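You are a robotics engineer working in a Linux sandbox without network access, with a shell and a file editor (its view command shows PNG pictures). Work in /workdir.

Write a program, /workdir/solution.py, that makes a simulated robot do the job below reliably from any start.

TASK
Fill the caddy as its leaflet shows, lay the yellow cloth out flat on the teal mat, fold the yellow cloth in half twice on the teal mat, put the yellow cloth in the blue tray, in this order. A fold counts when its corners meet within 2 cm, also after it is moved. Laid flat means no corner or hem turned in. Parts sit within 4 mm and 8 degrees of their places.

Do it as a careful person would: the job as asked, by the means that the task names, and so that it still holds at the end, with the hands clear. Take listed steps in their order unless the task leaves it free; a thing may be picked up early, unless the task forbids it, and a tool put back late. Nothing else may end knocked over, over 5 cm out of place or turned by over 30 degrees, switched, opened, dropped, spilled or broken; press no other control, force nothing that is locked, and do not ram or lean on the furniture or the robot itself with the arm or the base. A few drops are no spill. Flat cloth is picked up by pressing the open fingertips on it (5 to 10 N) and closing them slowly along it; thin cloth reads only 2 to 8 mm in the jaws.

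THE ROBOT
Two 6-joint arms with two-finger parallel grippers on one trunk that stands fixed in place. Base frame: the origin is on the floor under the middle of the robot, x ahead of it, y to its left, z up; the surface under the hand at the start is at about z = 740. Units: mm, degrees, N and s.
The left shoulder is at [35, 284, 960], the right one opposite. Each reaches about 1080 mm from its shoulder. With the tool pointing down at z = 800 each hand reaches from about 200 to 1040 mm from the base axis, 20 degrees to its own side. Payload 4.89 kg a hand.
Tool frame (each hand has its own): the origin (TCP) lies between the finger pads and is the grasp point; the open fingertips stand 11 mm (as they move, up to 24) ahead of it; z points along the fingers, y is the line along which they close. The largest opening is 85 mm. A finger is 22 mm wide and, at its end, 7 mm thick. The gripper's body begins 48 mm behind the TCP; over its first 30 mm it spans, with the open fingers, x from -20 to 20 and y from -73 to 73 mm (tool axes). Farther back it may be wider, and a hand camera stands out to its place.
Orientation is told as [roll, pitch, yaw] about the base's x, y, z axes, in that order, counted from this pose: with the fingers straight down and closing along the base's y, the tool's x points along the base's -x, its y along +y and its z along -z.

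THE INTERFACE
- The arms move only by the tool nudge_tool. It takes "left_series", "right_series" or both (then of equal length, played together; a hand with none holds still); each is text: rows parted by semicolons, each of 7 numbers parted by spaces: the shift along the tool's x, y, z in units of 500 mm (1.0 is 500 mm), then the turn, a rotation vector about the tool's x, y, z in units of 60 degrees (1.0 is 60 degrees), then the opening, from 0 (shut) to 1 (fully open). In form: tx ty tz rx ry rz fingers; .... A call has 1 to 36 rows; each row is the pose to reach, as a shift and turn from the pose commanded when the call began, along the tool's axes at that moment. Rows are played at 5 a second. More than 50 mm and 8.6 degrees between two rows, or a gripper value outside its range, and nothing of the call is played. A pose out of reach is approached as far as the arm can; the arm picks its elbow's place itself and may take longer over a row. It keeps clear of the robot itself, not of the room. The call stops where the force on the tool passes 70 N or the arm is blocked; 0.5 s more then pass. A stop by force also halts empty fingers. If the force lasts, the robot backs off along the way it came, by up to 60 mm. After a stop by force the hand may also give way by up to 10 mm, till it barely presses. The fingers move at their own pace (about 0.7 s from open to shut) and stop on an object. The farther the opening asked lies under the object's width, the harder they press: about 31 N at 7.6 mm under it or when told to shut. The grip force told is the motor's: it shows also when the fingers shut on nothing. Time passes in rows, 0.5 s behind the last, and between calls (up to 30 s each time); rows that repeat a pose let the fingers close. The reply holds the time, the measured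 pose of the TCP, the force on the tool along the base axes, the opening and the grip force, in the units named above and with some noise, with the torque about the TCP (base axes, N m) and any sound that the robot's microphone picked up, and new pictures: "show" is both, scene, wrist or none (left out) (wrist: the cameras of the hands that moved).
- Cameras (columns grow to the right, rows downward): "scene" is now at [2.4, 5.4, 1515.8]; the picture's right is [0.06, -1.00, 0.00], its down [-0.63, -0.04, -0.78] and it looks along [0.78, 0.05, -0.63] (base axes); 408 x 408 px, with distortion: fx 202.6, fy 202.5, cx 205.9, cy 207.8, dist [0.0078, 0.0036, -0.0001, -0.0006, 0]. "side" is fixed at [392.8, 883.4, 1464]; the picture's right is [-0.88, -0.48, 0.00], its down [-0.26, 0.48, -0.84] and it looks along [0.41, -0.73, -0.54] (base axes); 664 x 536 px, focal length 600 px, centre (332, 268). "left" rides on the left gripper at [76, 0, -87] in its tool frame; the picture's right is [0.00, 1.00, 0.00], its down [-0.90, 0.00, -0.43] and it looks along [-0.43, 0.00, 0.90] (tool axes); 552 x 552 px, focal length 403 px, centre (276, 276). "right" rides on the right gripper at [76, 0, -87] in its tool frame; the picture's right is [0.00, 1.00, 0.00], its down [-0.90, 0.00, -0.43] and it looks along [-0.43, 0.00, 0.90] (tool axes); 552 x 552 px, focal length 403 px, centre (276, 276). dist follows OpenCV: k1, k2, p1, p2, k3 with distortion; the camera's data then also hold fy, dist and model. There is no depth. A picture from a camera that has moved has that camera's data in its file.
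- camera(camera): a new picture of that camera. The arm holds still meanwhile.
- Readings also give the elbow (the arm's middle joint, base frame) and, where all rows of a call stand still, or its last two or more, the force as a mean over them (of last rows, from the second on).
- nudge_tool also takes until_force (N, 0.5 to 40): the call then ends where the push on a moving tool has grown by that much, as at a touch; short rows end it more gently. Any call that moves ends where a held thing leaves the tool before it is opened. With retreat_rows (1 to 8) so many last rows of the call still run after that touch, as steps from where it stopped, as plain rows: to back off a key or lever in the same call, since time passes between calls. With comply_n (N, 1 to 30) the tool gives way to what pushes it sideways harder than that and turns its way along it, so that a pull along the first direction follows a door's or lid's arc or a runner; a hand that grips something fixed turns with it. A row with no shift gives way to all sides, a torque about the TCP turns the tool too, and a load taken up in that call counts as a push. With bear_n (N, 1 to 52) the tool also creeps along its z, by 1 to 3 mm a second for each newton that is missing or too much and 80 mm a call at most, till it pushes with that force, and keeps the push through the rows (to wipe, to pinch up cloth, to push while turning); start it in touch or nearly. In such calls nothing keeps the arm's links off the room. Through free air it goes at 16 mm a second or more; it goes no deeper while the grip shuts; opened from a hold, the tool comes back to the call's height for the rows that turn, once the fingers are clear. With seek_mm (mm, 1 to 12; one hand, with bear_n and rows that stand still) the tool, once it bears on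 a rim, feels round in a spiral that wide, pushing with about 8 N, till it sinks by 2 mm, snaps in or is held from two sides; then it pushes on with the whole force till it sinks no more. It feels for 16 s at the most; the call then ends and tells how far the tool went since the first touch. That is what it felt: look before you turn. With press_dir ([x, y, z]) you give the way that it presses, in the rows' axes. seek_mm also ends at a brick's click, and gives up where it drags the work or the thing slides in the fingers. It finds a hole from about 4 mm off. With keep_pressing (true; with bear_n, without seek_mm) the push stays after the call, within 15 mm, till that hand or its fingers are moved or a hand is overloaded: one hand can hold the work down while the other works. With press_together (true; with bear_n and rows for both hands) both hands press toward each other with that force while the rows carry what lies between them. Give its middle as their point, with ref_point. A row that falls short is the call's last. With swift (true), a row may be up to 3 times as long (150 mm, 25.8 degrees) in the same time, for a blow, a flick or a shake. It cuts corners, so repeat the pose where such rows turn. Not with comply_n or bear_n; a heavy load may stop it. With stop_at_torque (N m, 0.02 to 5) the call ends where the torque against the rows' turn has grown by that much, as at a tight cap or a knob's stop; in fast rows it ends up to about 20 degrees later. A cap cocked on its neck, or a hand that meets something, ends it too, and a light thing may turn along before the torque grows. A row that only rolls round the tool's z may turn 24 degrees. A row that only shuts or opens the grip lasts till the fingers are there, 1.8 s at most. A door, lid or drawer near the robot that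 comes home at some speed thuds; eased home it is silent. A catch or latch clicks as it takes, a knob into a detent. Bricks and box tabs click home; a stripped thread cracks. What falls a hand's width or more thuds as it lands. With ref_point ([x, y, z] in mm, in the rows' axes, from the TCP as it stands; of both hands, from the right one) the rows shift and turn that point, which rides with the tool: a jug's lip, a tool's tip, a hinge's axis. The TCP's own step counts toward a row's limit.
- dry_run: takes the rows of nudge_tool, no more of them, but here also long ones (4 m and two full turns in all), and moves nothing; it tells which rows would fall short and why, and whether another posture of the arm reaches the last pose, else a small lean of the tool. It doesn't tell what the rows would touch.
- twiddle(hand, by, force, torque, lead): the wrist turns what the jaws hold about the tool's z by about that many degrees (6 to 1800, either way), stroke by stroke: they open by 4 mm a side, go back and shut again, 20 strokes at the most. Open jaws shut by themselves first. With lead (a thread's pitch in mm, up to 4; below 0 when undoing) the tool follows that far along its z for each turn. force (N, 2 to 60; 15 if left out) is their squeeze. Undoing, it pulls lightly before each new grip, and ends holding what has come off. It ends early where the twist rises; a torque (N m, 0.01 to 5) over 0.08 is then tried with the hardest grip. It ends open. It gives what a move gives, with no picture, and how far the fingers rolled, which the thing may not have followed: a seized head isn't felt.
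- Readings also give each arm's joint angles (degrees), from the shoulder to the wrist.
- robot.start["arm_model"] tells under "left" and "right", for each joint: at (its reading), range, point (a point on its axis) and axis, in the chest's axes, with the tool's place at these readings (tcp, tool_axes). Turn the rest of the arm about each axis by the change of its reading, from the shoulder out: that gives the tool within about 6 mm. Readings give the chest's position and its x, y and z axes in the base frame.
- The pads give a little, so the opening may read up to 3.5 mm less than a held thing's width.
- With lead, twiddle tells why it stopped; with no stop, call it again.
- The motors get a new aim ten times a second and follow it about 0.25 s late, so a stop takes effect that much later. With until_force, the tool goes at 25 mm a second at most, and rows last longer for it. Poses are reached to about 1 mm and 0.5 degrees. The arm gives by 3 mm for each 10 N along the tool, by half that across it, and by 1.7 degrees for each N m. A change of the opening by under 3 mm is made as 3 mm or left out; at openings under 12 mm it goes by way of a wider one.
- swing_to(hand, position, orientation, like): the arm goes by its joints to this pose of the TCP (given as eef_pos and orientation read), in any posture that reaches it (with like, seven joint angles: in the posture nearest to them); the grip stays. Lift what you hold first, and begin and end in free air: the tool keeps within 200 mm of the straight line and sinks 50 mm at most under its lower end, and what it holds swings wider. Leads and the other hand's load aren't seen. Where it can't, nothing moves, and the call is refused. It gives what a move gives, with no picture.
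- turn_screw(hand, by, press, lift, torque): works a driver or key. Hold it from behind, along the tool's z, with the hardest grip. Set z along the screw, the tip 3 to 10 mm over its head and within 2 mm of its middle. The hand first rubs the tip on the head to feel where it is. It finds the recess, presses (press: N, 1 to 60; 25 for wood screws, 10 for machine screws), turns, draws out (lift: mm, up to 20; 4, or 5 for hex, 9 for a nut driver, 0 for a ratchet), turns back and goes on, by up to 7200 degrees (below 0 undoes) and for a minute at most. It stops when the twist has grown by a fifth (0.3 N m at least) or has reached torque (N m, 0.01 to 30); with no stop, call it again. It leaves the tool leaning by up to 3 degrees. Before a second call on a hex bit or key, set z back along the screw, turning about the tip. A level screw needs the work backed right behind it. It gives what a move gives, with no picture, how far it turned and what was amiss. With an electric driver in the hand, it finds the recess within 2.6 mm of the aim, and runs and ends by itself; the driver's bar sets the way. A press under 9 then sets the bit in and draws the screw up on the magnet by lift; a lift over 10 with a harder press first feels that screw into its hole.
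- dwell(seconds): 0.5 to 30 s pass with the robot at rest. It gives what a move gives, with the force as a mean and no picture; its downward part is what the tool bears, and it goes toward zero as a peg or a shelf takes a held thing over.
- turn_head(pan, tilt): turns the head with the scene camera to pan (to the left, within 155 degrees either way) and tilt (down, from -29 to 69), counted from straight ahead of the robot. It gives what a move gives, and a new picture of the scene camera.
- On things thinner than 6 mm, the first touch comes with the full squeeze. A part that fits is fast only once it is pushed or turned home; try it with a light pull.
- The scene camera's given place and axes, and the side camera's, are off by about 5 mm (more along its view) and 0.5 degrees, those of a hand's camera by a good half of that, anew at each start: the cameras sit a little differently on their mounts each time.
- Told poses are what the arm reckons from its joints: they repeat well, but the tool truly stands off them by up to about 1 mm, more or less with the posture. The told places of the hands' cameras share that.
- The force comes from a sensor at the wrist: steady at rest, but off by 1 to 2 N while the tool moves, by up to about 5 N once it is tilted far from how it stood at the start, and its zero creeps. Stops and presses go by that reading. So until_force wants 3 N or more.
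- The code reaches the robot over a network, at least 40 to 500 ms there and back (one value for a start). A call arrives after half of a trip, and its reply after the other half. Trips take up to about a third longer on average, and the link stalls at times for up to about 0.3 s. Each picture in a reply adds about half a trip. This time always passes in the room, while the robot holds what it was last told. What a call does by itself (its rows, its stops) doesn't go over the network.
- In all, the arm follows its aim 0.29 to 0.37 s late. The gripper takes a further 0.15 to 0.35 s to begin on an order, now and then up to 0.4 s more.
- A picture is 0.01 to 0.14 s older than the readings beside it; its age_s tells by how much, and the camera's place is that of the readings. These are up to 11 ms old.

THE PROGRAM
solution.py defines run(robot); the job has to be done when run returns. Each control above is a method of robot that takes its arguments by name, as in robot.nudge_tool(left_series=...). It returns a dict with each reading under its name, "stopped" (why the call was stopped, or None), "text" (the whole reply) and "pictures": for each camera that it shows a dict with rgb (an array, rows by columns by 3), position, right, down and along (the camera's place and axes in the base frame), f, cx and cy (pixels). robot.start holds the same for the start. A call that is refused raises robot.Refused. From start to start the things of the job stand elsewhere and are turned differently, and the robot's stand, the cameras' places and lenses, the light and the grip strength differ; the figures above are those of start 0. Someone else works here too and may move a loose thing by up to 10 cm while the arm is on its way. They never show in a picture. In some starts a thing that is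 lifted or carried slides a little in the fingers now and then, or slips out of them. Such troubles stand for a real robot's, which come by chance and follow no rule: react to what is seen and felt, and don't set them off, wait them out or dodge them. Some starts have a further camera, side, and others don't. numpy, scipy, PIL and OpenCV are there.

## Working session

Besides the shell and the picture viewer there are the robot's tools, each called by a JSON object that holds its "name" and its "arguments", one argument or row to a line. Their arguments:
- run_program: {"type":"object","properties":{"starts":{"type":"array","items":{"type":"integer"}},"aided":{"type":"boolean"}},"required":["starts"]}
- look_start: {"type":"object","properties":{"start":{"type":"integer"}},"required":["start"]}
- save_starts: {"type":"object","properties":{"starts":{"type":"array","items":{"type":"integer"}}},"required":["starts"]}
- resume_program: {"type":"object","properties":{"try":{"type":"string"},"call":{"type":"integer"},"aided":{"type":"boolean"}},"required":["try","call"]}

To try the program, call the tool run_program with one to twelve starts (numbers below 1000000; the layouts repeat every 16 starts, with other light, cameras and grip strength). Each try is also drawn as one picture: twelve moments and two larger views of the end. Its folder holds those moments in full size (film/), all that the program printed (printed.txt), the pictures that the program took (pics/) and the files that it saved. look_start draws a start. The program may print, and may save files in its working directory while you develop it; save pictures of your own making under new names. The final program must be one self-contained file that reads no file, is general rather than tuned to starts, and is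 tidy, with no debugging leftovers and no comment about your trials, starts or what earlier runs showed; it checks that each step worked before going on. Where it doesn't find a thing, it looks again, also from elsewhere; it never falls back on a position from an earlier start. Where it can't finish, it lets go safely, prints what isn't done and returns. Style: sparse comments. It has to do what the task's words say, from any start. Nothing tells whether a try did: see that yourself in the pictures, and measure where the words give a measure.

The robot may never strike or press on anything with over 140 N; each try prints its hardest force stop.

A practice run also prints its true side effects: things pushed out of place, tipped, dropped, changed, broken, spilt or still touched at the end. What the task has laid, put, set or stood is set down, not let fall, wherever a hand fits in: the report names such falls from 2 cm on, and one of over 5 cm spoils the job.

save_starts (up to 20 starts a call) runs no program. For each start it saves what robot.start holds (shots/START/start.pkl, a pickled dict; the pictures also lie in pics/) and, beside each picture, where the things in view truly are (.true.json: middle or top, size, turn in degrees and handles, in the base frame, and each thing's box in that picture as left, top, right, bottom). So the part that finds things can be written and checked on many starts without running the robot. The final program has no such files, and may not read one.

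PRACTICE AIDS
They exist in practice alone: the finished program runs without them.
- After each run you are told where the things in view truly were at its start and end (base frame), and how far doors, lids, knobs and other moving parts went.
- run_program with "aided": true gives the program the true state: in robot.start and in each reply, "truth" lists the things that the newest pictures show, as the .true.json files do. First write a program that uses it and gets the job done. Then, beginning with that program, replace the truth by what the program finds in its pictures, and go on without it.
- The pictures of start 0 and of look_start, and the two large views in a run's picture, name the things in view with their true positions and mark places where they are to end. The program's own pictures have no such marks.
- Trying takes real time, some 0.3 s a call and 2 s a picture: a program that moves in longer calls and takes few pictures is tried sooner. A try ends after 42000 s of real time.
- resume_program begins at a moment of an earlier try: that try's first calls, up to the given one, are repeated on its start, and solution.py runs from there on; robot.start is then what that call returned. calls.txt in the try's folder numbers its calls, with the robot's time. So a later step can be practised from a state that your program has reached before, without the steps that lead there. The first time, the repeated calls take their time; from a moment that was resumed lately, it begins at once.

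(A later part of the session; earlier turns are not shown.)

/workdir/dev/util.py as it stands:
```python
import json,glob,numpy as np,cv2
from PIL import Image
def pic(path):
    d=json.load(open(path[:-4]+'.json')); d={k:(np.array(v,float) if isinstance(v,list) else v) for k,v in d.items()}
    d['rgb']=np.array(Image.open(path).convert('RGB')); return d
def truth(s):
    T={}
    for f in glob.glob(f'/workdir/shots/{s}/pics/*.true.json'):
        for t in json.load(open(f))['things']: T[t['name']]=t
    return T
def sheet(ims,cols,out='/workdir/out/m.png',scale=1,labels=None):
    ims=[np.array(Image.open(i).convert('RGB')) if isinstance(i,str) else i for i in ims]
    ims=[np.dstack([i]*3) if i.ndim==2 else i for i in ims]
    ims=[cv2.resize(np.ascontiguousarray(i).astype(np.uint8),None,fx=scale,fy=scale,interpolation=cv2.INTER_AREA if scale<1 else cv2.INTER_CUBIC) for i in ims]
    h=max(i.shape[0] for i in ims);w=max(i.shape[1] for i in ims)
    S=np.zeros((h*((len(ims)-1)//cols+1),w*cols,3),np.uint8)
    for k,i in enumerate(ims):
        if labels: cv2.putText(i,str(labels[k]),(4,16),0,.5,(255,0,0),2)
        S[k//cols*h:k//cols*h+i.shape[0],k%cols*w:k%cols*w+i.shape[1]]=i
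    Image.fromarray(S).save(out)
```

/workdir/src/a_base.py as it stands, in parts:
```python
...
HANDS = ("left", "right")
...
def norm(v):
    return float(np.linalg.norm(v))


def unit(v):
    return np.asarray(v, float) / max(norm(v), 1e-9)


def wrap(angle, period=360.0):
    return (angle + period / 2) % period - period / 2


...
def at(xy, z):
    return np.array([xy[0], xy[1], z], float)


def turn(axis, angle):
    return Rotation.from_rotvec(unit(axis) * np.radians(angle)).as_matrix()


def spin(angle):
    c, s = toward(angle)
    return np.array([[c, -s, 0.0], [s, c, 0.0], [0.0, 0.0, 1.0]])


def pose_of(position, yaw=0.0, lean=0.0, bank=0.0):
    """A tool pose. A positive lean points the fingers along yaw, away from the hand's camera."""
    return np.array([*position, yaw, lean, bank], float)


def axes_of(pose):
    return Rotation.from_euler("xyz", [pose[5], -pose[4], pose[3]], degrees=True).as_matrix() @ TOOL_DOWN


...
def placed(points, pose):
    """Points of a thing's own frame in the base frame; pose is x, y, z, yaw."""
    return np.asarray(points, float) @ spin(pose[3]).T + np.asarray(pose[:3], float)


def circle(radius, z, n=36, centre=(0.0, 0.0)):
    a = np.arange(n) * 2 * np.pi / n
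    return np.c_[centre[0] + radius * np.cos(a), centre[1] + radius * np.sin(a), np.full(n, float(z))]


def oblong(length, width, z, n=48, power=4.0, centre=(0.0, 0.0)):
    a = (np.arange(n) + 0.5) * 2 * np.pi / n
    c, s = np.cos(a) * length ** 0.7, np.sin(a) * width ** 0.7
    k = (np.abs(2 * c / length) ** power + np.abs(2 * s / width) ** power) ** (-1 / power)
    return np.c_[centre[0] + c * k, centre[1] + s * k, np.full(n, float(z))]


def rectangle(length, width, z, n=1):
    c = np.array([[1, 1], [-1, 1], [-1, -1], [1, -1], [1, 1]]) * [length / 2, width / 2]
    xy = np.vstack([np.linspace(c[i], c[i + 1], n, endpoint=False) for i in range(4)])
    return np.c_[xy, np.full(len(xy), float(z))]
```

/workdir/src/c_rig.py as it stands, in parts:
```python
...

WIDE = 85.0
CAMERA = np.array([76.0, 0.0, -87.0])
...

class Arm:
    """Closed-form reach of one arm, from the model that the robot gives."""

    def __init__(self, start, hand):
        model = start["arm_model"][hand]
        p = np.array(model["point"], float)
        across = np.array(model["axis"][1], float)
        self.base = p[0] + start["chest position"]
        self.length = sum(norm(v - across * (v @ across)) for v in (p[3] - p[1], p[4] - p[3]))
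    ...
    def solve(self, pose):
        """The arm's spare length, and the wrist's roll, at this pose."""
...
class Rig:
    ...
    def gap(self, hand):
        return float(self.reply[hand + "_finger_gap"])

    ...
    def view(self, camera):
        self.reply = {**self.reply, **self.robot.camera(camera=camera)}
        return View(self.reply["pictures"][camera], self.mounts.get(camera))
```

View /workdir/out/m.png

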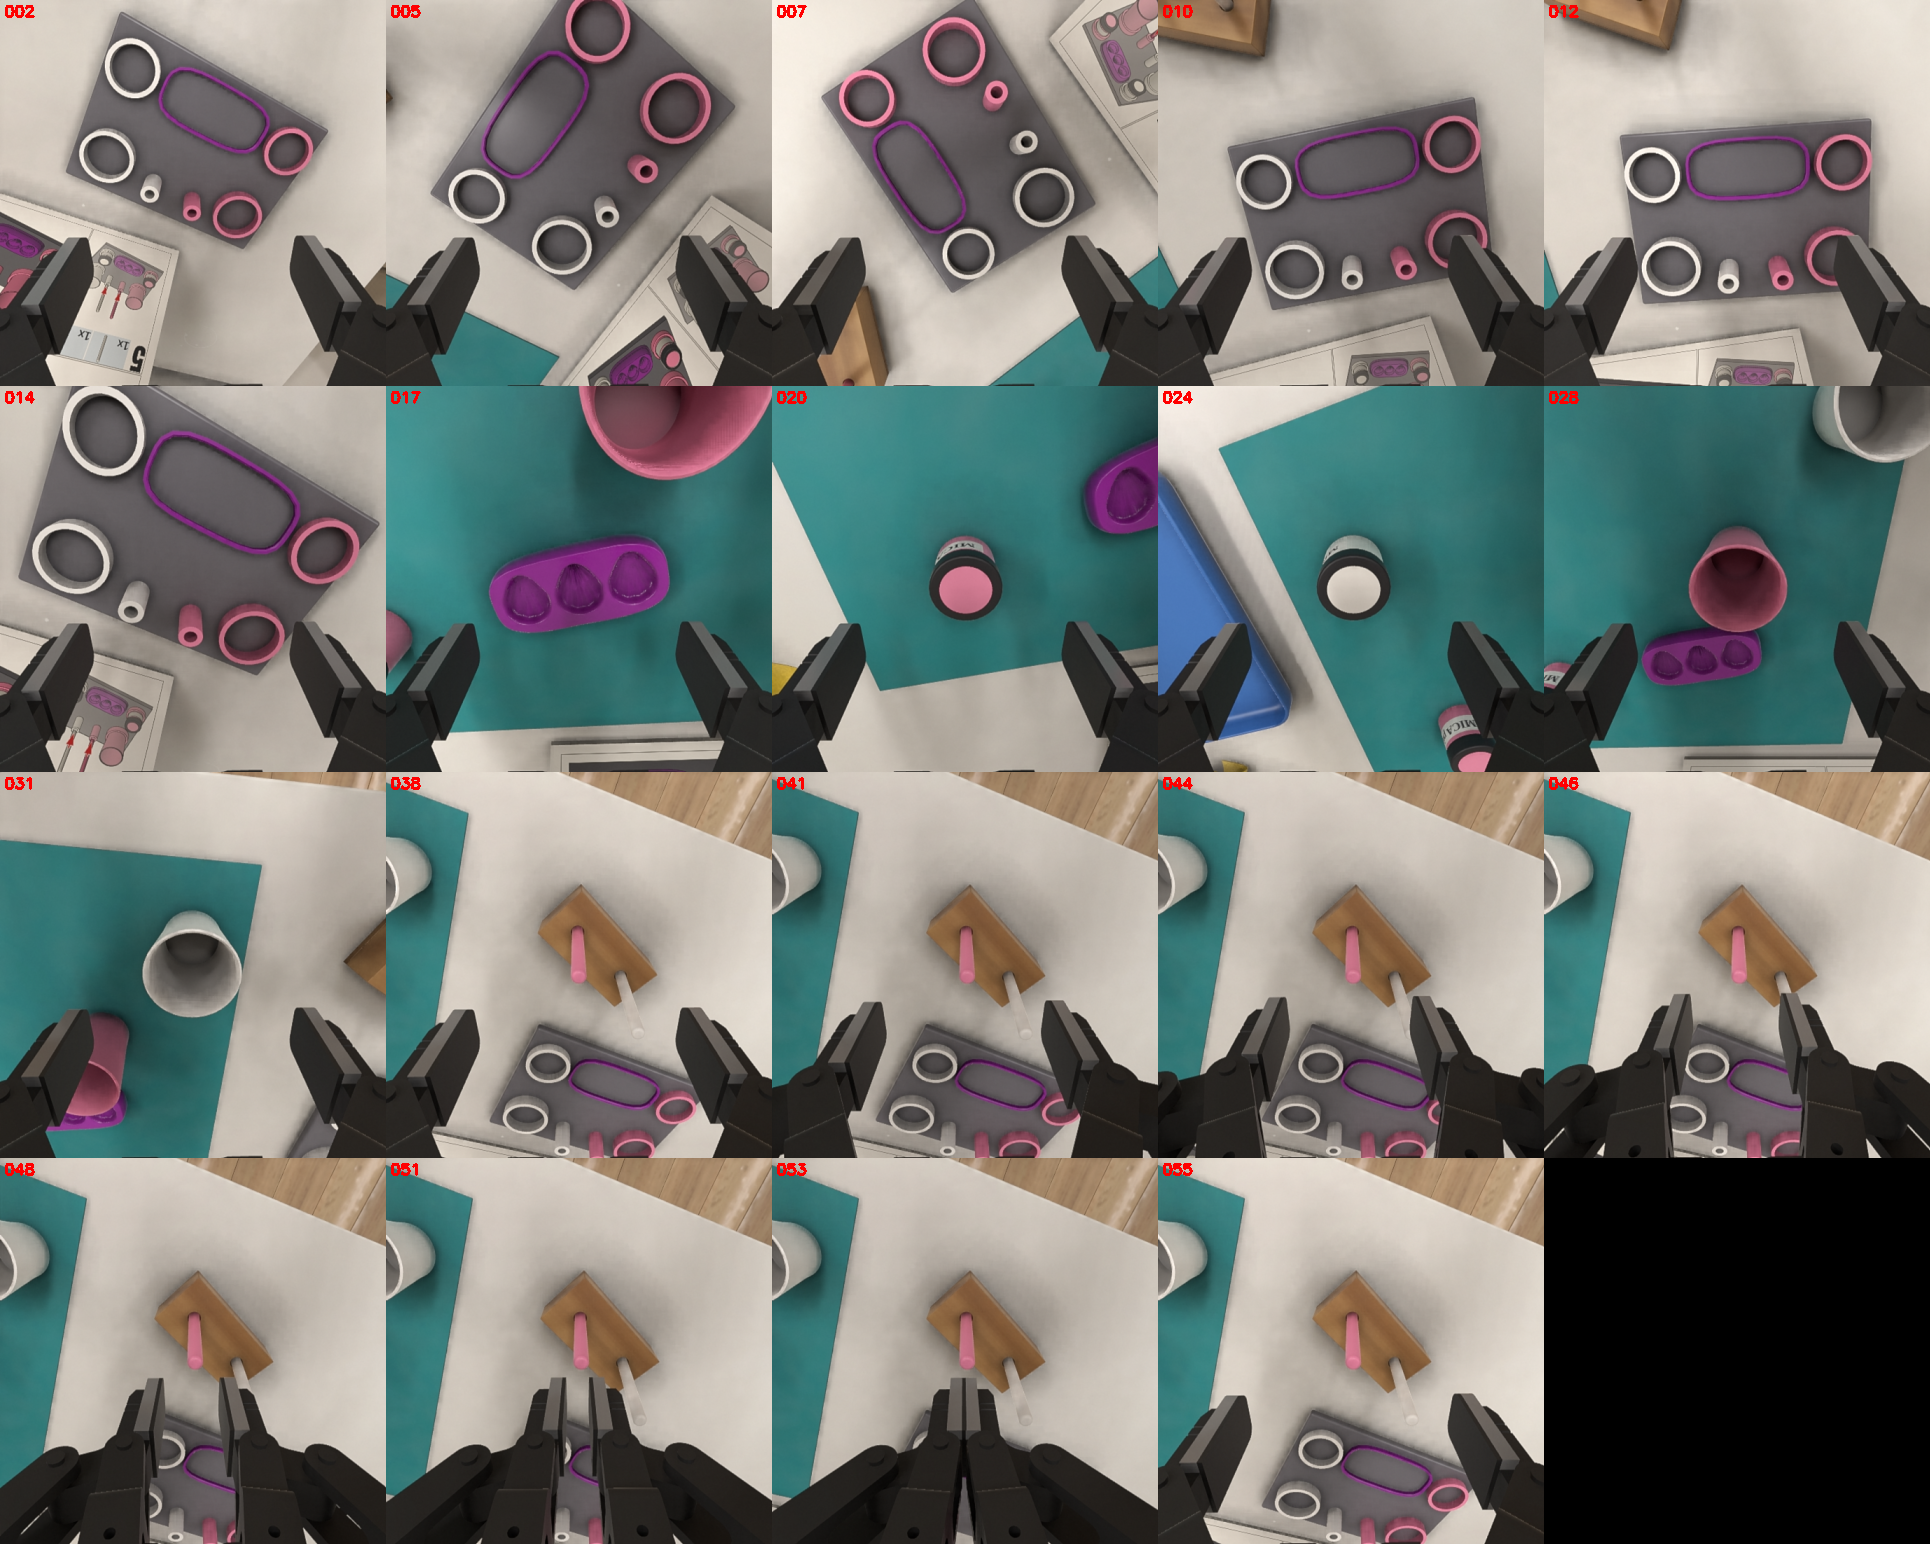

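```bash
cd /workdir; cat > src/b_view.py <<'E'

# ---------------------------------------------------------------- the gripper's shape

WIDE = 85.0
CAMERA = np.array([76.0, 0.0, -87.0])
CAMERA_TILT = 25.5
CAMERA_AXES = turn([0, 1, 0], -CAMERA_TILT) @ spin(90.0)


def tip_ahead(gap):
    """How far the fingertips stand ahead of the TCP."""
    return 24.4 - 57 * (1 - np.sqrt(1 - ((gap / 2 - 5) / 58.5) ** 2))


def finger_blocks(gap):
    """Corner points, in tool axes, of the convex pieces of both fingers."""
    tip, face = tip_ahead(gap), gap / 2
    pad = [(11, face, tip), (11, face + 7, tip), (11, face, tip - 38), (11, face + 14, tip - 38)]
    link = [(14, face - 1, tip - 39), (14, face + 16, tip - 30), (19, face + 27, tip - 56),
            (19, 0.45 * face + 54, -80), (19, 5, -90)]
    return [np.array([(x * sx, y * sy, z) for x, y, z in piece for sx in (-1, 1)], float)
            for piece in (pad, link) for sy in (-1, 1)]


# ---------------------------------------------------------------- pictures

HUES = {"teal": (178, 18, 0.35), "blue": (215, 16, 0.4), "purple": (296, 22, 0.4),
        "pink": (344, 18, 0.22), "wood": (31, 13, 0.38), "yellow": (50, 13, 0.45)}


def ramp(value, low, high):
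    return np.clip((value - low) / (high - low), 0.0, 1.0)


class View:
    """A picture with its camera. mount corrects the told place: a turn in degrees, then a shift."""

    def __init__(self, picture, mount=None, gap=None):
        self.rgb = np.asarray(picture["rgb"], np.float32)
        u, _, v = np.linalg.svd(np.column_stack([picture[k] for k in ("right", "down", "along")]))
        self.told_axes, self.told_place = u @ v, np.array(picture["position"], float)
        self.focal = np.array([picture["f"], picture.get("fy", picture["f"])])
        self.centre = np.array([picture["cx"], picture["cy"]]) - 0.5
        self.remount(np.zeros(6) if mount is None else mount)
        self.smooth = cv2.GaussianBlur(self.rgb, (0, 0), 0.8)
        self.clear = np.ones(self.rgb.shape[:2], np.float32)
        self.maps = {}
        if gap is not None:
            for block in finger_blocks(gap):
                local = (block - CAMERA) @ CAMERA_AXES
                pixels = local[:, :2] / local[:, 2:] * self.focal + self.centre
                cv2.fillConvexPoly(self.clear, cv2.convexHull(pixels.astype(np.int32)), 0)
            near = cv2.erode(self.clear, np.ones((49, 49))) == 0
            dark = (near & (self.smooth.max(2) < 62)).astype(np.uint8)
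            self.clear = cv2.erode(self.clear, np.ones((13, 13))) * (1 - cv2.dilate(dark, np.ones((5, 5))))

    def remount(self, mount):
        self.place = self.told_place + self.told_axes @ mount[3:]
        self.axes = self.told_axes @ Rotation.from_rotvec(mount[:3], degrees=True).as_matrix()

    def project(self, points):
        local = (np.asarray(points, float) - self.place) @ self.axes
        return local[..., :2] / np.maximum(local[..., 2:], 1.0) * self.focal + self.centre

    def rays(self, pixels):
        flat = (np.asarray(pixels, float) - self.centre) / self.focal
        return np.concatenate([flat, np.ones_like(flat[..., :1])], -1) @ self.axes.T

    def on_plane(self, pixels, z):
        rays = self.rays(pixels)
        return self.place + rays * (z - self.place[2]) / np.minimum(rays[..., 2:], -1e-3)

    def sample(self, image, pixels):
        grid = np.clip(np.asarray(pixels, np.float32), -1e4, 1e4)
        if grid.ndim == 2:
            return self.sample(image, grid[None])[0]
        return cv2.remap(image, grid, None, cv2.INTER_LINEAR)

    def colour(self, name):
        """How much each pixel is of this colour, from 0 to 1."""
        if not self.maps:
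            hue, saturation, value = cv2.split(cv2.cvtColor(self.smooth / 255, cv2.COLOR_RGB2HSV))
            for key, (middle, width, least) in HUES.items():
                self.maps[key] = (ramp(np.abs(wrap(hue - middle)), width + 4, width - 4)
                                  * ramp(saturation, least - 0.06, least + 0.06) * ramp(value, 0.1, 0.18))
            plain = ramp(saturation, 0.26, 0.18)
            self.maps["white"] = plain * ramp(value, 0.52, 0.64)
            self.maps["pale"] = ramp(saturation, 0.34, 0.22) * ramp(value, 0.2, 0.3)
            self.maps["grey"] = plain * ramp(value, 0.6, 0.5)
            self.maps["black"] = ramp(value, 0.34, 0.24) * ramp(saturation, 0.7, 0.5)
        return self.maps[name]

    def shows(self, name, points):
        """The mean of a colour over those of the points that are in sight, and their share."""
        pixels = self.project(points)
        seen = self.sample(self.clear, pixels) > 0.9
        return float(self.sample(self.colour(name), pixels)[seen].mean()) if seen.any() else 0.0, seen.mean()


# ---------------------------------------------------------------- fitting known shapes

def match(views, patches, centre, span, yaws=(0.0,), cell=2.0):
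    """Coarse search. A patch is (colour, weight, points at one height); returns a pose and a score up to 1."""
    margin = int(max(np.linalg.norm(p[:, :2], axis=1).max() for _, _, p in patches) / cell) + 2
    half = int(span / cell) + margin
    steps = np.arange(-half, half + 1) * cell
    ground = np.stack(np.meshgrid(centre[0] + steps, centre[1] + steps), -1)
    layers = []
    for name, weight, points in patches:
        places = np.dstack([ground, np.full(ground.shape[:2], centre[2] + points[0, 2])])
        total, seen = 0.0, 0.0
        for view in views:
            pixels = view.project(places)
            total = total + view.sample(view.colour(name) * view.clear, pixels)
            seen = seen + view.sample(view.clear, pixels)
        layers.append((weight * (total + 0.03) / (seen + 0.1)).astype(np.float32))
    best = (-np.inf, None)
    for yaw in yaws:
        score = 0.0
        for layer, (_, _, points) in zip(layers, patches):
            kernel = np.zeros((2 * margin + 1,) * 2, np.float32)
            spots = np.rint((points @ spin(yaw).T)[:, :2] / cell).astype(int) + margin
            np.add.at(kernel, (spots[:, 1], spots[:, 0]), 1 / len(spots))
            score = score + cv2.matchTemplate(layer, kernel, cv2.TM_CCORR)
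        _, top, _, (i, j) = cv2.minMaxLoc(score)
        if top > best[0]:
            best = (top, np.r_[ground[j + margin, i + margin], centre[2], yaw])
    return best[1], best[0] / sum(weight for _, weight, _ in patches if weight > 0)


class Edges:
    """Outlines of a thing. Each is (points running anticlockwise, the colour change to its outer side)."""

    def __init__(self, *outlines):
        self.points = np.vstack([p for p, _ in outlines])
        self.along = np.vstack([np.roll(p, -1, 0) - np.roll(p, 1, 0) for p, _ in outlines])
        self.along /= np.linalg.norm(self.along, axis=1, keepdims=True)
        self.change = np.vstack([np.tile(unit(c), (len(p), 1)) for p, c in outlines])

    def measure(self, view, pose, reach):
        """Finds each point's edge in the picture, at most reach pixels from where the pose puts it."""
        pixels = view.project(placed(self.points, pose))
        along = view.project(placed(self.points + self.along, pose)) - pixels
        normals = along[:, ::-1] * [-1, 1] / np.maximum(np.linalg.norm(along, axis=1, keepdims=True), 1e-6)
        steps = np.arange(-reach - 1, reach + 1.1, 0.5)
        lines = pixels[:, None] + steps[:, None] * normals[:, None]
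        profile = np.einsum("nkc,nc->nk", view.sample(view.smooth, lines), self.change)
        slope = profile[:, 2:] - profile[:, :-2]
        peaks = (slope[:, 1:-1] >= slope[:, :-2]) & (slope[:, 1:-1] > slope[:, 2:])
        k = np.argmax(slope[:, 1:-1] * peaks * (1 - 0.5 * (steps[2:-2] / reach) ** 2), 1) + 1
        n = np.arange(len(k))
        before, top, after = slope[n, k - 1], slope[n, k], slope[n, k + 1]
        offset = steps[k + 1] + 0.25 * np.clip((before - after) / np.minimum(before - 2 * top + after, -1e-6), -1, 1)
        seen = view.sample(view.clear, lines).min(1) > 0.9
        weights = seen * peaks[n, k - 1] * ramp(top, 3.0, 25.0)
        return pixels + offset[:, None] * normals, normals, weights, seen

    def errors(self, view, pose, measured):
        spots, normals, weights, _ = measured
        return ((view.project(placed(self.points, pose)) - spots) * normals).sum(1) * np.sqrt(weights)

    def support(self, view, pose):
        """The share of the points in sight that lie on an edge, and the share in sight."""
        spots, _, weights, seen = self.measure(view, pose, 3)
        near = np.linalg.norm(view.project(placed(self.points, pose)) - spots, axis=1) < 1.5
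        return float((near & (weights > 0)).sum() / max(seen.sum(), 1)), float(seen.mean())

    def fit(self, views, pose, free=(0, 1, 3), reaches=(9, 5, 3, 2)):
        pose, free = np.array(pose, float), list(free)
        for reach in reaches:
            measured = [self.measure(view, pose, reach) for view in views]

            def errors(step):
                trial = pose + np.eye(4)[free].T @ step
                return np.concatenate([self.errors(v, trial, m) for v, m in zip(views, measured)] + [step * 0.05])

            pose[free] += least_squares(errors, np.zeros(len(free)), loss="cauchy", f_scale=reach / 4).x
        return pose


def calibrate(views, edges, pose, height_known):
    """Finds how a hand's camera sits on its mount from several views of one thing; returns mount and pose."""
    doubt = np.array([0.4, 0.4, 0.4, 3.0, 3.0, 3.0, 0.1 if height_known else 4.0])
    state = np.r_[np.zeros(6), pose]
    measured = [edges.measure(view, edges.fit([view], pose, (0, 1, 2, 3), (14, 9, 5, 3)), 2) for view in views]

    def errors(x):
        for view in views:
            view.remount(x[:6])
        own = [edges.errors(view, x[6:], m) for view, m in zip(views, measured)]
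        return np.concatenate(own + [2.0 * np.r_[x[:6], x[8] - pose[2]] / doubt])

    state = least_squares(errors, state, loss="soft_l1", f_scale=1.5).x
    errors(state)
    return state[:6], state[6:]

E
python3 - <<'E'
s=open('/workdir/src/c_rig.py').read()
a=s.index('WIDE = 85.0');b=s.index('class Arm:')
s=s[:a]+s[b:]
s=s.replace('''        self.reply = {**self.reply, **self.robot.camera(camera=camera)}
        return View(self.reply["pictures"][camera], self.mounts.get(camera))''','''        picture = self.robot.camera(camera=camera)["pictures"][camera]
        return View(picture, self.mounts.get(camera), self.gap(camera) if camera in HANDS else None)''')
open('/workdir/src/c_rig.py','w').write(s)
E
cat >> dev/util.py <<'E'
def load():
    ns={}
    for f in sorted(glob.glob('/workdir/src/[a-z]_*.py')): exec(compile(open(f).read(),f,'exec'),ns)
    return ns
def draw(view,pts,im=None,col=(0,255,0),k=1):
    if im is None: im=cv2.resize(view.rgb.astype(np.uint8),None,fx=k,fy=k,interpolation=cv2.INTER_CUBIC)
    for u,v in view.project(pts):
        if abs(u)<1e4 and abs(v)<1e4: cv2.circle(im,(int(((u+.5)*k-.5)*16),int(((v+.5)*k-.5)*16)),16,col,-1,cv2.LINE_AA,4)
    return im
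E
cat > dev/meas.py <<'E'
import sys; sys.path.insert(0,'/workdir/dev')
from util import *
globals().update(load())
names='cx cy ci co cz px py pi po pz tx ty ti to tz my mL mW mz pw'.split()
g0=np.array([78,42,23.3,28.3,21, 86,-47,21,26,21, 24,50,5.2,10,44, -46.5,112,56,11,3.6])
def model(g):
    d=dict(zip(names,g)); O=[]
    for s in(-1,1):
        for k,n in (('c',36),('p',36),('t',14)):
            c=(s*d[k+'x'],d[k+'y'])
            O+=[(circle(d[k+'o'],d[k+'z'],n,c),(-1,-1,-1)),(circle(d[k+'i'],d[k+'z'],n,c),(1,1,1))]
    return Edges(*O)
V={};P={}
for s in(0,6,11):
    T=truth(s)['pouring caddy']; P[s]=np.r_[T['centre'][:2],740,T['yaw']]
    V[s]=[View(pic(f),gap=85) for f in sorted(glob.glob(f'/workdir/runs/004_start{s}/pics/*_left.png'))[1:7]]
g=g0.copy();X={}
for it in range(3):
    E=model(g);M={}
    for s in V:
        for v in V[s]: v.remount(np.zeros(6))
        m,p=calibrate(V[s],E,P[s],False); X[s]=np.r_[m,p]; print(s,m.round(2),(p-P[s]).round(2),[np.round(E.support(v,p)[0],2).item() for v in V[s]])
        M[s]=[E.measure(v,E.fit([v],p,(0,1,2,3)),4) for v in V[s]]
    def err(x):
        E=model(x[:len(g)]);r=[(x[:len(g)]-g0)*.1,[(x[14]-44)*30,(x[1]+x[6]+5)*30]]
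        for i,s in enumerate(V):
            y=x[len(g)+10*i:][:10]; r+=[y[:6]/np.array([.4,.4,.4,3,3,3])*2,[(y[8]-740)*5]]
            for v,m in zip(V[s],M[s]): v.remount(y[:6]); r.append(E.errors(v,y[6:],m))
        return np.concatenate(r)
    r=least_squares(err,np.r_[g,np.concatenate([X[s] for s in V])],loss='soft_l1'); g=r.x[:len(g)]
    print({n:round(float(v),2) for n,v in zip(names,g)},np.std(r.fun))
E=model(g)
for s in V:
  for v in V[s]: v.remount(X[s][:6])
  print(s,np.round([E.fit([v],X[s][6:],(0,1,3))-X[s][6:] for v in V[s]],2)[:,[0,1,3]].tolist())
ims=[draw(v,placed(np.vstack([E.points,rectangle(230,170,8,20),oblong(112,56,11,48,3.6,(0,-46.5))]),X[s][6:]),k=2) for s in(0,11) for v in V[s][5:6]]
for im,v in zip(ims,[V[0][5],V[11][5]]): im[cv2.resize(v.clear,None,fx=2,fy=2)<.5,2]=200
sheet(ims,2,scale=.8)
E
time python3 dev/meas.py
```

```text
0 [-0.12 -0.24  0.81 -1.11  0.91  1.39] [ 0.84  0.26  1.6  -0.83] [0.83, 0.76, 0.75, 0.69, 0.75, 0.64]
6 [ 0.11  0.24  0.16  0.58  1.89 -0.36] [-0.28  1.48  2.65  0.63] [0.76, 0.73, 0.76, 0.64, 0.64, 0.57]
11 [ 0.35  0.33  0.04  1.05  3.33 -5.53] [ 0.08 -0.01  1.    0.06] [0.84, 0.71, 0.77, 0.81, 0.78, 0.57]
{'cx': 77.81, 'cy': 41.88, 'ci': 23.2, 'co': 27.65, 'cz': 24.0, 'px': 85.77, 'py': -46.88, 'pi': 20.41, 'po': 24.86, 'pz': 21.08, 'tx': 23.95, 'ty': 49.88, 'ti': 4.83, 'to': 9.32, 'tz': 44.0, 'my': -46.5, 'mL': 112.0, 'mW': 56.0, 'mz': 11.0, 'pw': 3.6} 0.3264786221757316
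0 [-0.22 -0.13 -0.28 -0.98  0.37  2.16] [ 0.91  0.31 -0.16  0.25] [1.0, 1.0, 1.0, 1.0, 1.0, 0.98]
6 [0.08 0.29 0.44 0.02 1.67 0.55] [-0.61  1.42  1.12  0.3 ] [0.99, 1.0, 0.99, 1.0, 1.0, 0.99]
11 [ 0.31  0.23 -0.16  1.58  3.05 -4.75] [ 0.08  0.16 -0.24  0.25] [0.99, 1.0, 1.0, 0.98, 1.0, 0.97]
{'cx': 77.82, 'cy': 41.89, 'ci': 23.21, 'co': 27.66, 'cz': 24.0, 'px': 85.78, 'py': -46.89, 'pi': 20.42, 'po': 24.86, 'pz': 21.07, 'tx': 23.95, 'ty': 49.88, 'ti': 4.86, 'to': 9.33, 'tz': 44.0, 'my': -46.5, 'mL': 112.0, 'mW': 56.0, 'mz': 11.0, 'pw': 3.6} 0.3068615759669693
0 [-0.21 -0.13 -0.29 -1.    0.38  2.13] [ 0.91  0.31 -0.15  0.26] [1.0, 1.0, 1.0, 1.0, 1.0, 0.98]
6 [0.07 0.3  0.45 0.01 1.65 0.54] [-0.61  1.42  1.1   0.3 ] [0.99, 1.0, 0.99, 1.0, 1.0, 0.99]
11 [ 0.31  0.22 -0.16  1.58  3.04 -4.78] [ 0.09  0.16 -0.24  0.24] [0.99, 1.0, 1.0, 0.98, 1.0, 0.97]
{'cx': 77.83, 'cy': 41.89, 'ci': 23.21, 'co': 27.66, 'cz': 24.0, 'px': 85.78, 'py': -46.89, 'pi': 20.43, 'po': 24.86, 'pz': 21.08, 'tx': 23.95, 'ty': 49.89, 'ti': 4.86, 'to': 9.33, 'tz': 44.0, 'my': -46.5, 'mL': 112.0, 'mW': 56.0, 'mz': 11.0, 'pw': 3.6} 0.3076918584830702
0 [[0.08, 0.0, 0.04], [0.09, 0.08, -0.01], [-0.32, -0.07, -0.01], [-0.06, -0.08, 0.01], [0.22, 0.03, -0.02], [0.01, 0.04, 0.01]]
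6 [[0.09, -0.03, 0.01], [-0.11, 0.02, 0.0], [0.05, -0.05, 0.0], [0.04, 0.12, -0.03], [0.05, -0.1, -0.01], [-0.01, 0.05, -0.0]]
11 [[0.06, 0.0, 0.02], [0.12, -0.02, 0.01], [-0.21, 0.15, -0.01], [0.01, 0.0, 0.03], [0.11, -0.15, -0.05], [-0.01, 0.03, 0.01]]
real	0m5.334s
user	0m8.137s
sys	0m0.173s
```

View /workdir/out/m.png

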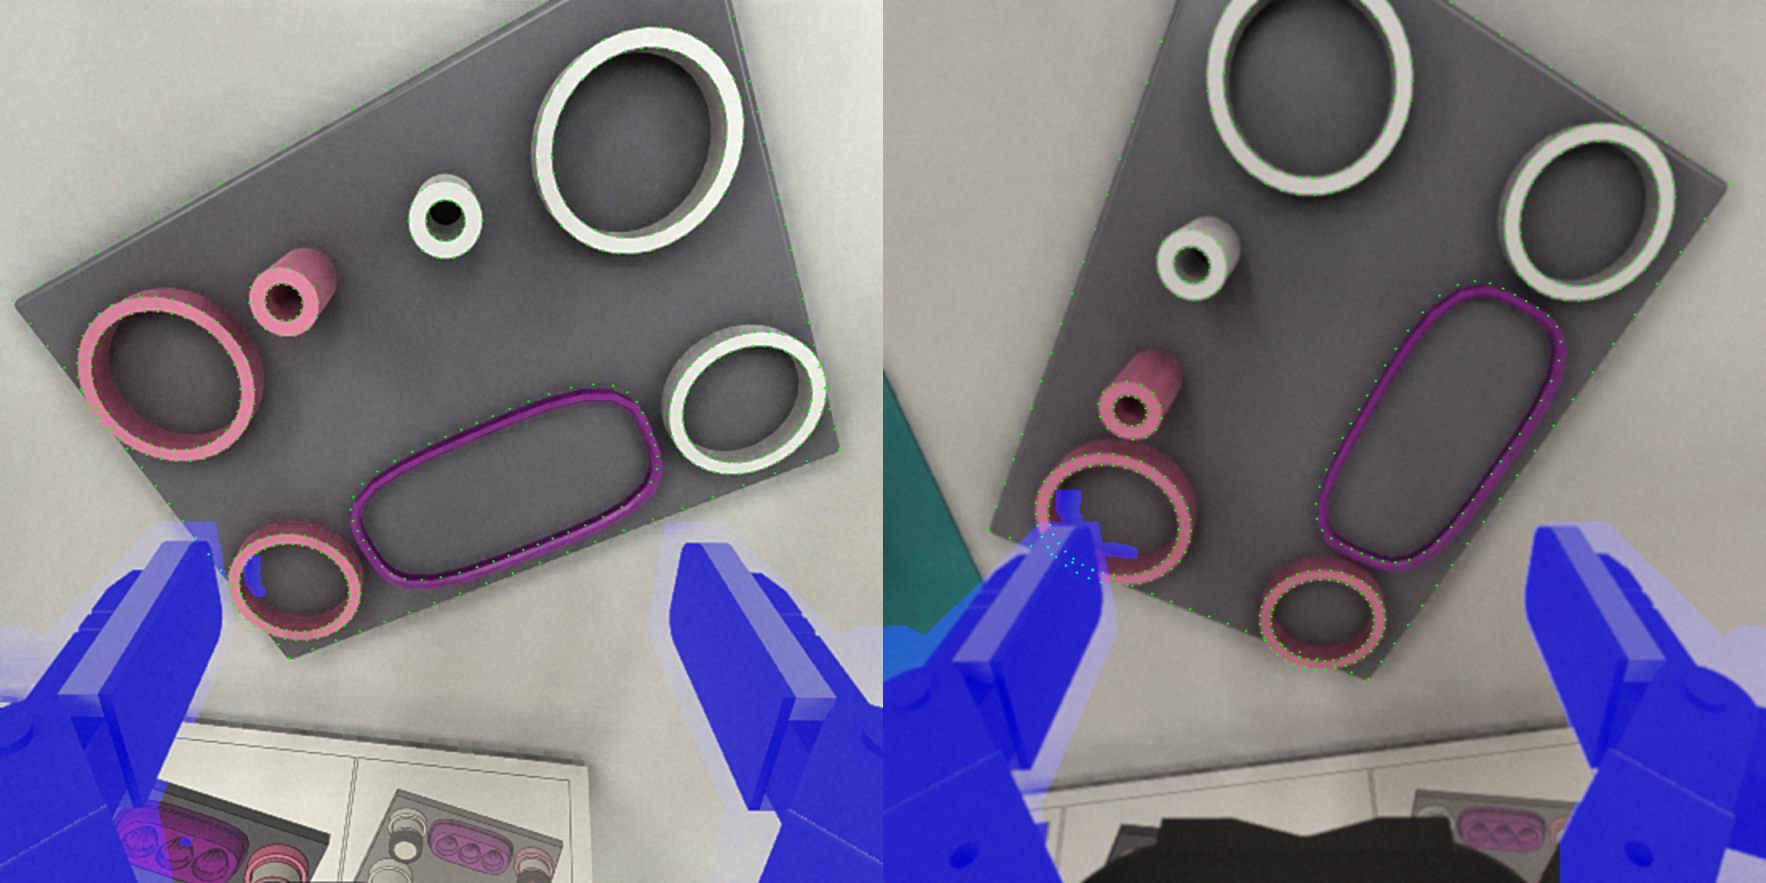

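```bash
cd /workdir; cat > dev/meas2.py <<'E'
import sys,pickle; sys.path.insert(0,'/workdir/dev')
from util import *
globals().update(load())
for s in range(16):
    d=pickle.load(open(f'shots/{s}/start.pkl','rb'));o=f'{s:2d}'
    for h in HANDS:
        r,p,y=d[h+'_orientation'];A=axes_of(pose_of((0,0,0),y,-p,r));c=d['pictures'][h]
        v=View(c); sat=v.rgb.max(2)-v.rgb.min(2)
        o+=f" {(A.T@(c['position']-d[h+'_eef_pos'])).round(1)} {(A.T@c['along']).round(2)} f{c['f']:.0f} {c['rgb'].shape[0]} {'dist' in c}"
    print(o,d['pictures']['scene']['f'],d['pictures']['scene']['rgb'].shape[0])
ims=[]
for s in range(16):
    ims+=[f'shots/{s}/pics/000_left.png']
sheet(ims,6,scale=.55)
E
python3 dev/meas2.py
```

```text
 0 [ 75.7   0.1 -87.3] [-0.43  0.    0.9 ] f403 552 False [ 75.5   0.  -86. ] [-0.43  0.    0.9 ] f403 552 False 202.6 408
 1 [ 76.   -0.1 -86.8] [-0.43 -0.    0.9 ] f403 552 False [ 76.1  -0.2 -86.6] [-0.43  0.    0.9 ] f403 552 False 164.2 408
 2 [ 75.9   0.3 -87.6] [-0.43  0.    0.9 ] f403 552 False [ 75.9   0.4 -86.2] [-0.43  0.    0.9 ] f403 552 False 176.9 408
 3 [ 76.1   0.2 -87.1] [-0.43 -0.    0.9 ] f403 552 False [ 76.    0.2 -85.9] [-0.43 -0.    0.9 ] f403 552 False 207.5 408
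 4 [ 76.2   0.6 -87. ] [-0.43 -0.    0.9 ] f403 552 False [ 76.3   0.3 -86.4] [-0.43 -0.    0.9 ] f403 552 False 170.3 408
 5 [ 77.    0.1 -87.4] [-0.43  0.    0.9 ] f403 552 False [ 76.8   0.2 -85.9] [-0.43  0.    0.9 ] f403 552 False 156.8 408
 6 [ 76.5   0.2 -87.1] [-0.43 -0.    0.9 ] f403 552 False [ 76.5   0.6 -86.2] [-0.43 -0.    0.9 ] f403 552 False 162.7 408
 7 [ 76.7   0.2 -86.9] [-0.43  0.    0.9 ] f403 552 False [ 75.5  -0.1 -86.5] [-0.43  0.    0.9 ] f403 552 False 211.7 408
 8 [ 76.   0. -87.] [-0.43 -0.    0.9 ] f403 552 False [ 76.1  -0.1 -86. ] [-0.43 -0.    0.9 ] f403 552 False 197.8 408
 9 [ 76.2   0.2 -87.1] [-0.43  0.    0.9 ] f403 552 False [ 76.1   0.5 -86.1] [-0.43  0.    0.9 ] f403 552 False 200.4 408
10 [ 75.9   0.5 -87.1] [-0.43 -0.    0.9 ] f403 552 False [ 75.9   0.3 -86. ] [-0.43  0.    0.9 ] f403 552 False 181.8 408
11 [ 76.4   0.2 -87.1] [-0.43 -0.    0.9 ] f403 552 False [ 76.3   0.5 -85.9] [-0.43 -0.    0.9 ] f403 552 False 179.6 408
12 [ 76.    0.4 -87. ] [-0.43  0.    0.9 ] f403 552 False [ 75.9   0.1 -86.2] [-0.43 -0.    0.9 ] f403 552 False 156.5 408
13 [ 76.4  -0.4 -87.3] [-0.43  0.    0.9 ] f403 552 False [ 76.2  -0.3 -86.4] [-0.43 -0.    0.9 ] f403 552 False 157.6 408
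14 [ 76.1   0.3 -87.4] [-0.43 -0.    0.9 ] f403 552 False [ 75.9   0.2 -86.2] [-0.43  0.    0.9 ] f403 552 False 158.2 408
15 [ 76.7   0.4 -87.3] [-0.43 -0.    0.9 ] f403 552 False [ 76.6   0.4 -86. ] [-0.43 -0.    0.9 ] f403 552 False 158.3 408
```

View /workdir/out/m.png

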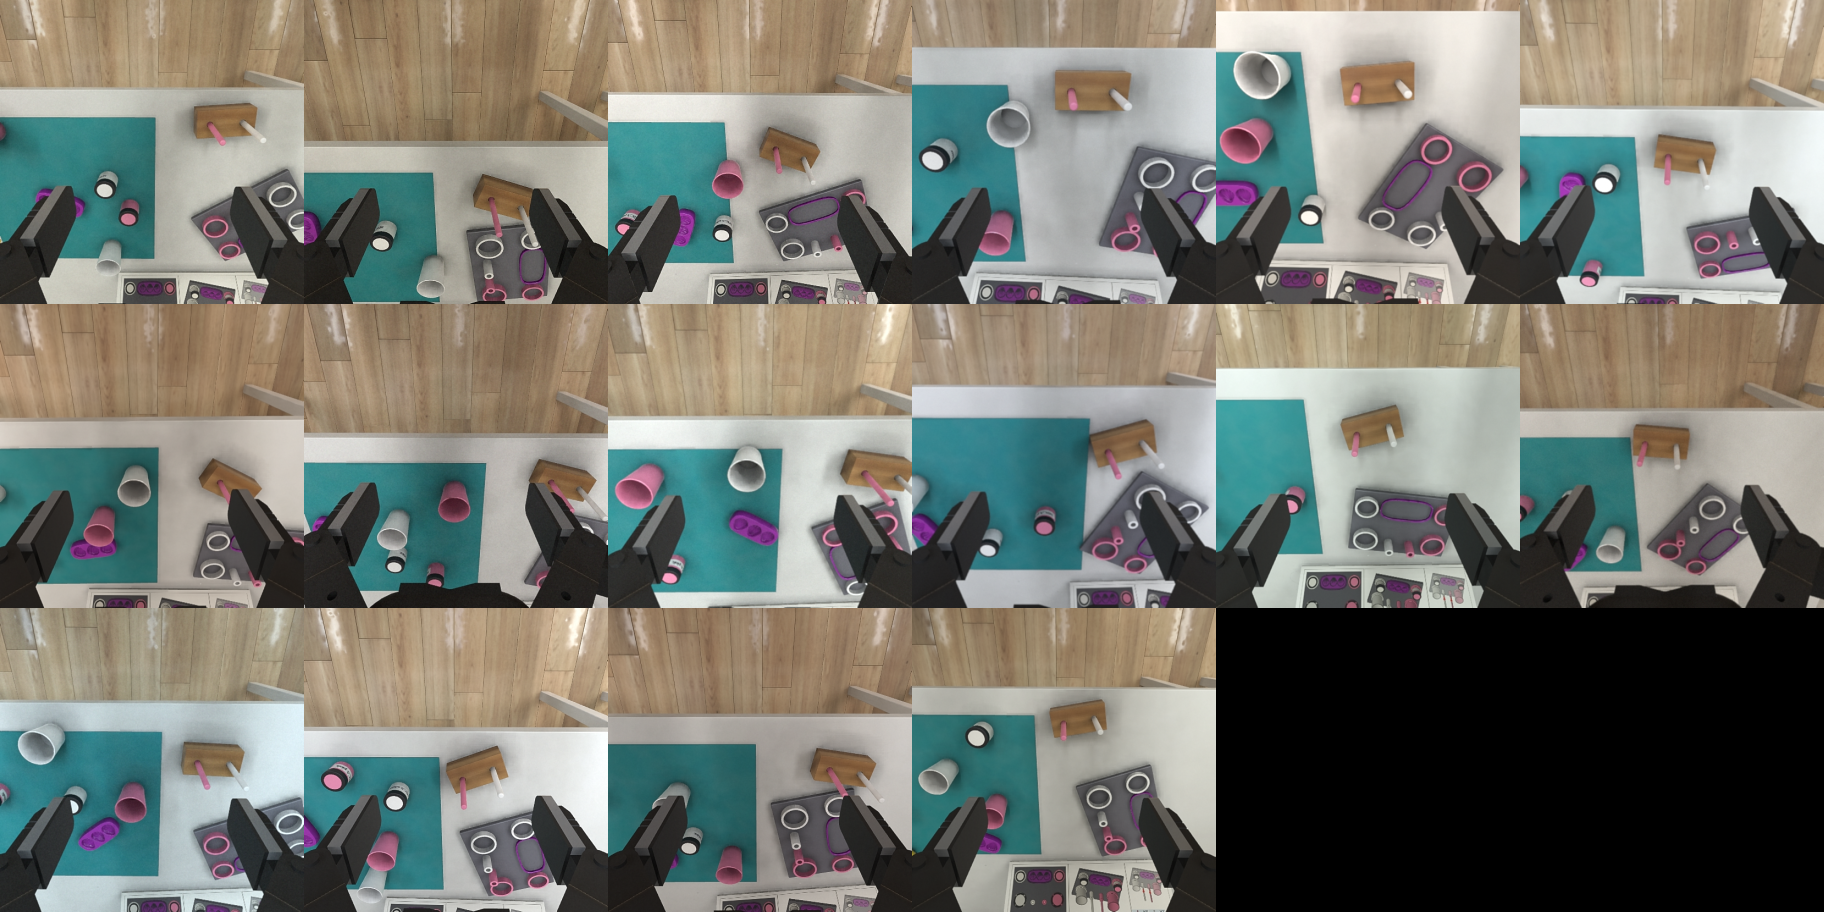

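```bash
cd /workdir; python3 - <<'E'
s=open('/workdir/src/b_view.py').read()
a=s.index('class View:');b=s.index('    def remount')
s=s[:a]+'''def white_gains(picture):
    """Gains that turn the table top a neutral light grey."""
    pixels = np.asarray(picture["rgb"], float).reshape(-1, 3)
    plain = pixels[(np.ptp(pixels, axis=1) < 0.2 * pixels.max(1)) & (pixels.max(1) > 125)]
    return 200.0 / np.median(plain, 0) if len(plain) > 500 else np.ones(3)


class View:
    """A picture with its camera. mount corrects the told place: a turn in degrees, then a shift."""

    def __init__(self, picture, gains=(1, 1, 1), mount=None, gap=None):
        self.rgb = np.asarray(picture["rgb"], np.float32) * np.asarray(gains, np.float32)
        u, _, v = np.linalg.svd(np.column_stack([picture[k] for k in ("right", "down", "along")]))
        self.told_axes, self.told_place = u @ v, np.array(picture["position"], float)
        self.focal = np.array([picture["f"], picture.get("fy", picture["f"])])
        self.centre = np.array([picture["cx"], picture["cy"]]) - 0.5
        self.remount(np.zeros(6) if mount is None else mount)
        self.smooth = cv2.GaussianBlur(self.rgb, (0, 0), 0.8)
        self.clear = np.ones(self.rgb.shape[:2], np.float32)
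        self.maps = {}
        if gap is not None:
            for block in gripper_blocks(gap):
                pixels = self.project((block - CAMERA) @ CAMERA_AXES @ self.told_axes.T + self.told_place)
                cv2.fillConvexPoly(self.clear, cv2.convexHull(pixels.astype(np.int32)), 0)
            self.clear = cv2.erode(self.clear, np.ones((25, 25) if mount is None else (9, 9)))

'''+s[b:]
s=s.replace('''def finger_blocks(gap):
    """Corner points, in tool axes, of the convex pieces of both fingers."""''','''def gripper_blocks(gap):
    """Corner points, in tool axes, of the convex pieces of the fingers and the body."""''')
s=s.replace('''    return [np.array([(x * sx, y * sy, z) for x, y, z in piece for sx in (-1, 1)], float)
            for piece in (pad, link) for sy in (-1, 1)]''','''    body = [(20, -2, -50), (20, 30, -50), (34, -2, -84), (20, 36, -84)]
    return [np.array([(x * sx, y * sy, z) for x, y, z in piece for sx in (-1, 1)], float)
            for piece in (pad, link, body) for sy in (-1, 1)]''')
open('/workdir/src/b_view.py','w').write(s)
E
cat > dev/meas3.py <<'E'
import sys,pickle; sys.path.insert(0,'/workdir/dev')
from util import *
globals().update(load())
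MT={0:np.array([-0.21,-0.13,-0.29,-1.,0.38,2.13]),6:np.array([0.07,0.3,0.45,0.01,1.65,0.54]),11:np.array([0.31,0.22,-0.16,1.58,3.04,-4.78])}
def ortho(v,pose,L,W,k=6):
    u,w=np.meshgrid(np.arange(-L,L,1/k),np.arange(W,-W,-1/k))
    im=v.sample(v.rgb,v.project(placed(np.dstack([u,w,0*u]),pose))).clip(0,255)
    for x in range(-L//10*10,L,10):
        if x>=-L: im[:,int((x+L)*k)]*=.6
    for y in range(-W//10*10,W+1,10):
        if y>-W: im[int((W-y)*k)]*=.6
    return im
ims=[]
for s in (0,6):
    T=truth(s); fs=sorted(glob.glob(f'/workdir/runs/004_start{s}/pics/*_left.png'))
    g=white_gains(pic(fs[0])); print(s,[np.round(200/white_gains(pic(f))).astype(int).tolist() for f in fs[:14]])
    for f,n in zip(fs[7:13],['three-well mould','pink mica pot','white mica pot','pink silicone cup','white silicone cup','rod block']):
        if s==6 and n not in('three-well mould','white silicone cup'): continue
        v=View(pic(f),g,MT[s],85);t=T[n]
        ims.append(ortho(v,np.r_[t['centre'][:2],t['foot_top_z'][1],t['yaw']],60,50,4))
    t=T['pouring caddy'];v=View(pic(fs[6]),g,MT[s],85)
    ims.append(ortho(v,np.r_[placed([0,-47,0],np.r_[t['centre'],t['yaw']])[:2],754,t['yaw']],60,50,4))
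    v=View(pic(fs[3]),g,MT[s],85)
    ims.append(ortho(v,np.r_[placed([0,-47,0],np.r_[t['centre'],t['yaw']])[:2],754,t['yaw']],60,50,4))
sheet(ims,4)
# leaflet corners
def tri(obs):
    A=np.zeros((3,3));b=np.zeros(3)
    for v,px in obs:
        d=unit(v.rays(px));M=np.eye(3)-np.outer(d,d);A+=M;b+=M@v.place
    return np.linalg.solve(A,b).round()
V={n:View(pic(f'/workdir/runs/003_start0/pics/{n}_left.png'),mount=MT[0]) for n in('001','002','003','005')}
sd=View(pic('/workdir/shots/0/pics/000_side.png'))
print(tri([(V['001'],(54,188)),(V['002'],(95,168))]),tri([(V['001'],(458,187)),(V['003'],(434,165))]),tri([(V['001'],(58,477)),(sd,(160,160))]))
E
python3 dev/meas3.py
```

```text
0 [[190, 189, 178], [182, 181, 171], [195, 194, 184], [202, 201, 190], [212, 211, 199], [202, 202, 191], [191, 189, 179], [188, 187, 175], [195, 194, 183], [196, 196, 185], [218, 215, 205], [184, 183, 171], [196, 195, 184], [203, 203, 191]]
6 [[178, 170, 160], [205, 196, 186], [192, 183, 174], [207, 198, 187], [192, 184, 174], [210, 202, 191], [184, 175, 166], [185, 177, 165], [185, 177, 166], [202, 194, 184], [156, 149, 139], [190, 181, 171], [205, 197, 186], [192, 184, 174]]
[1072.   89.  734.] [1063.  518.  737.] [1201.  104. 1009.]
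```

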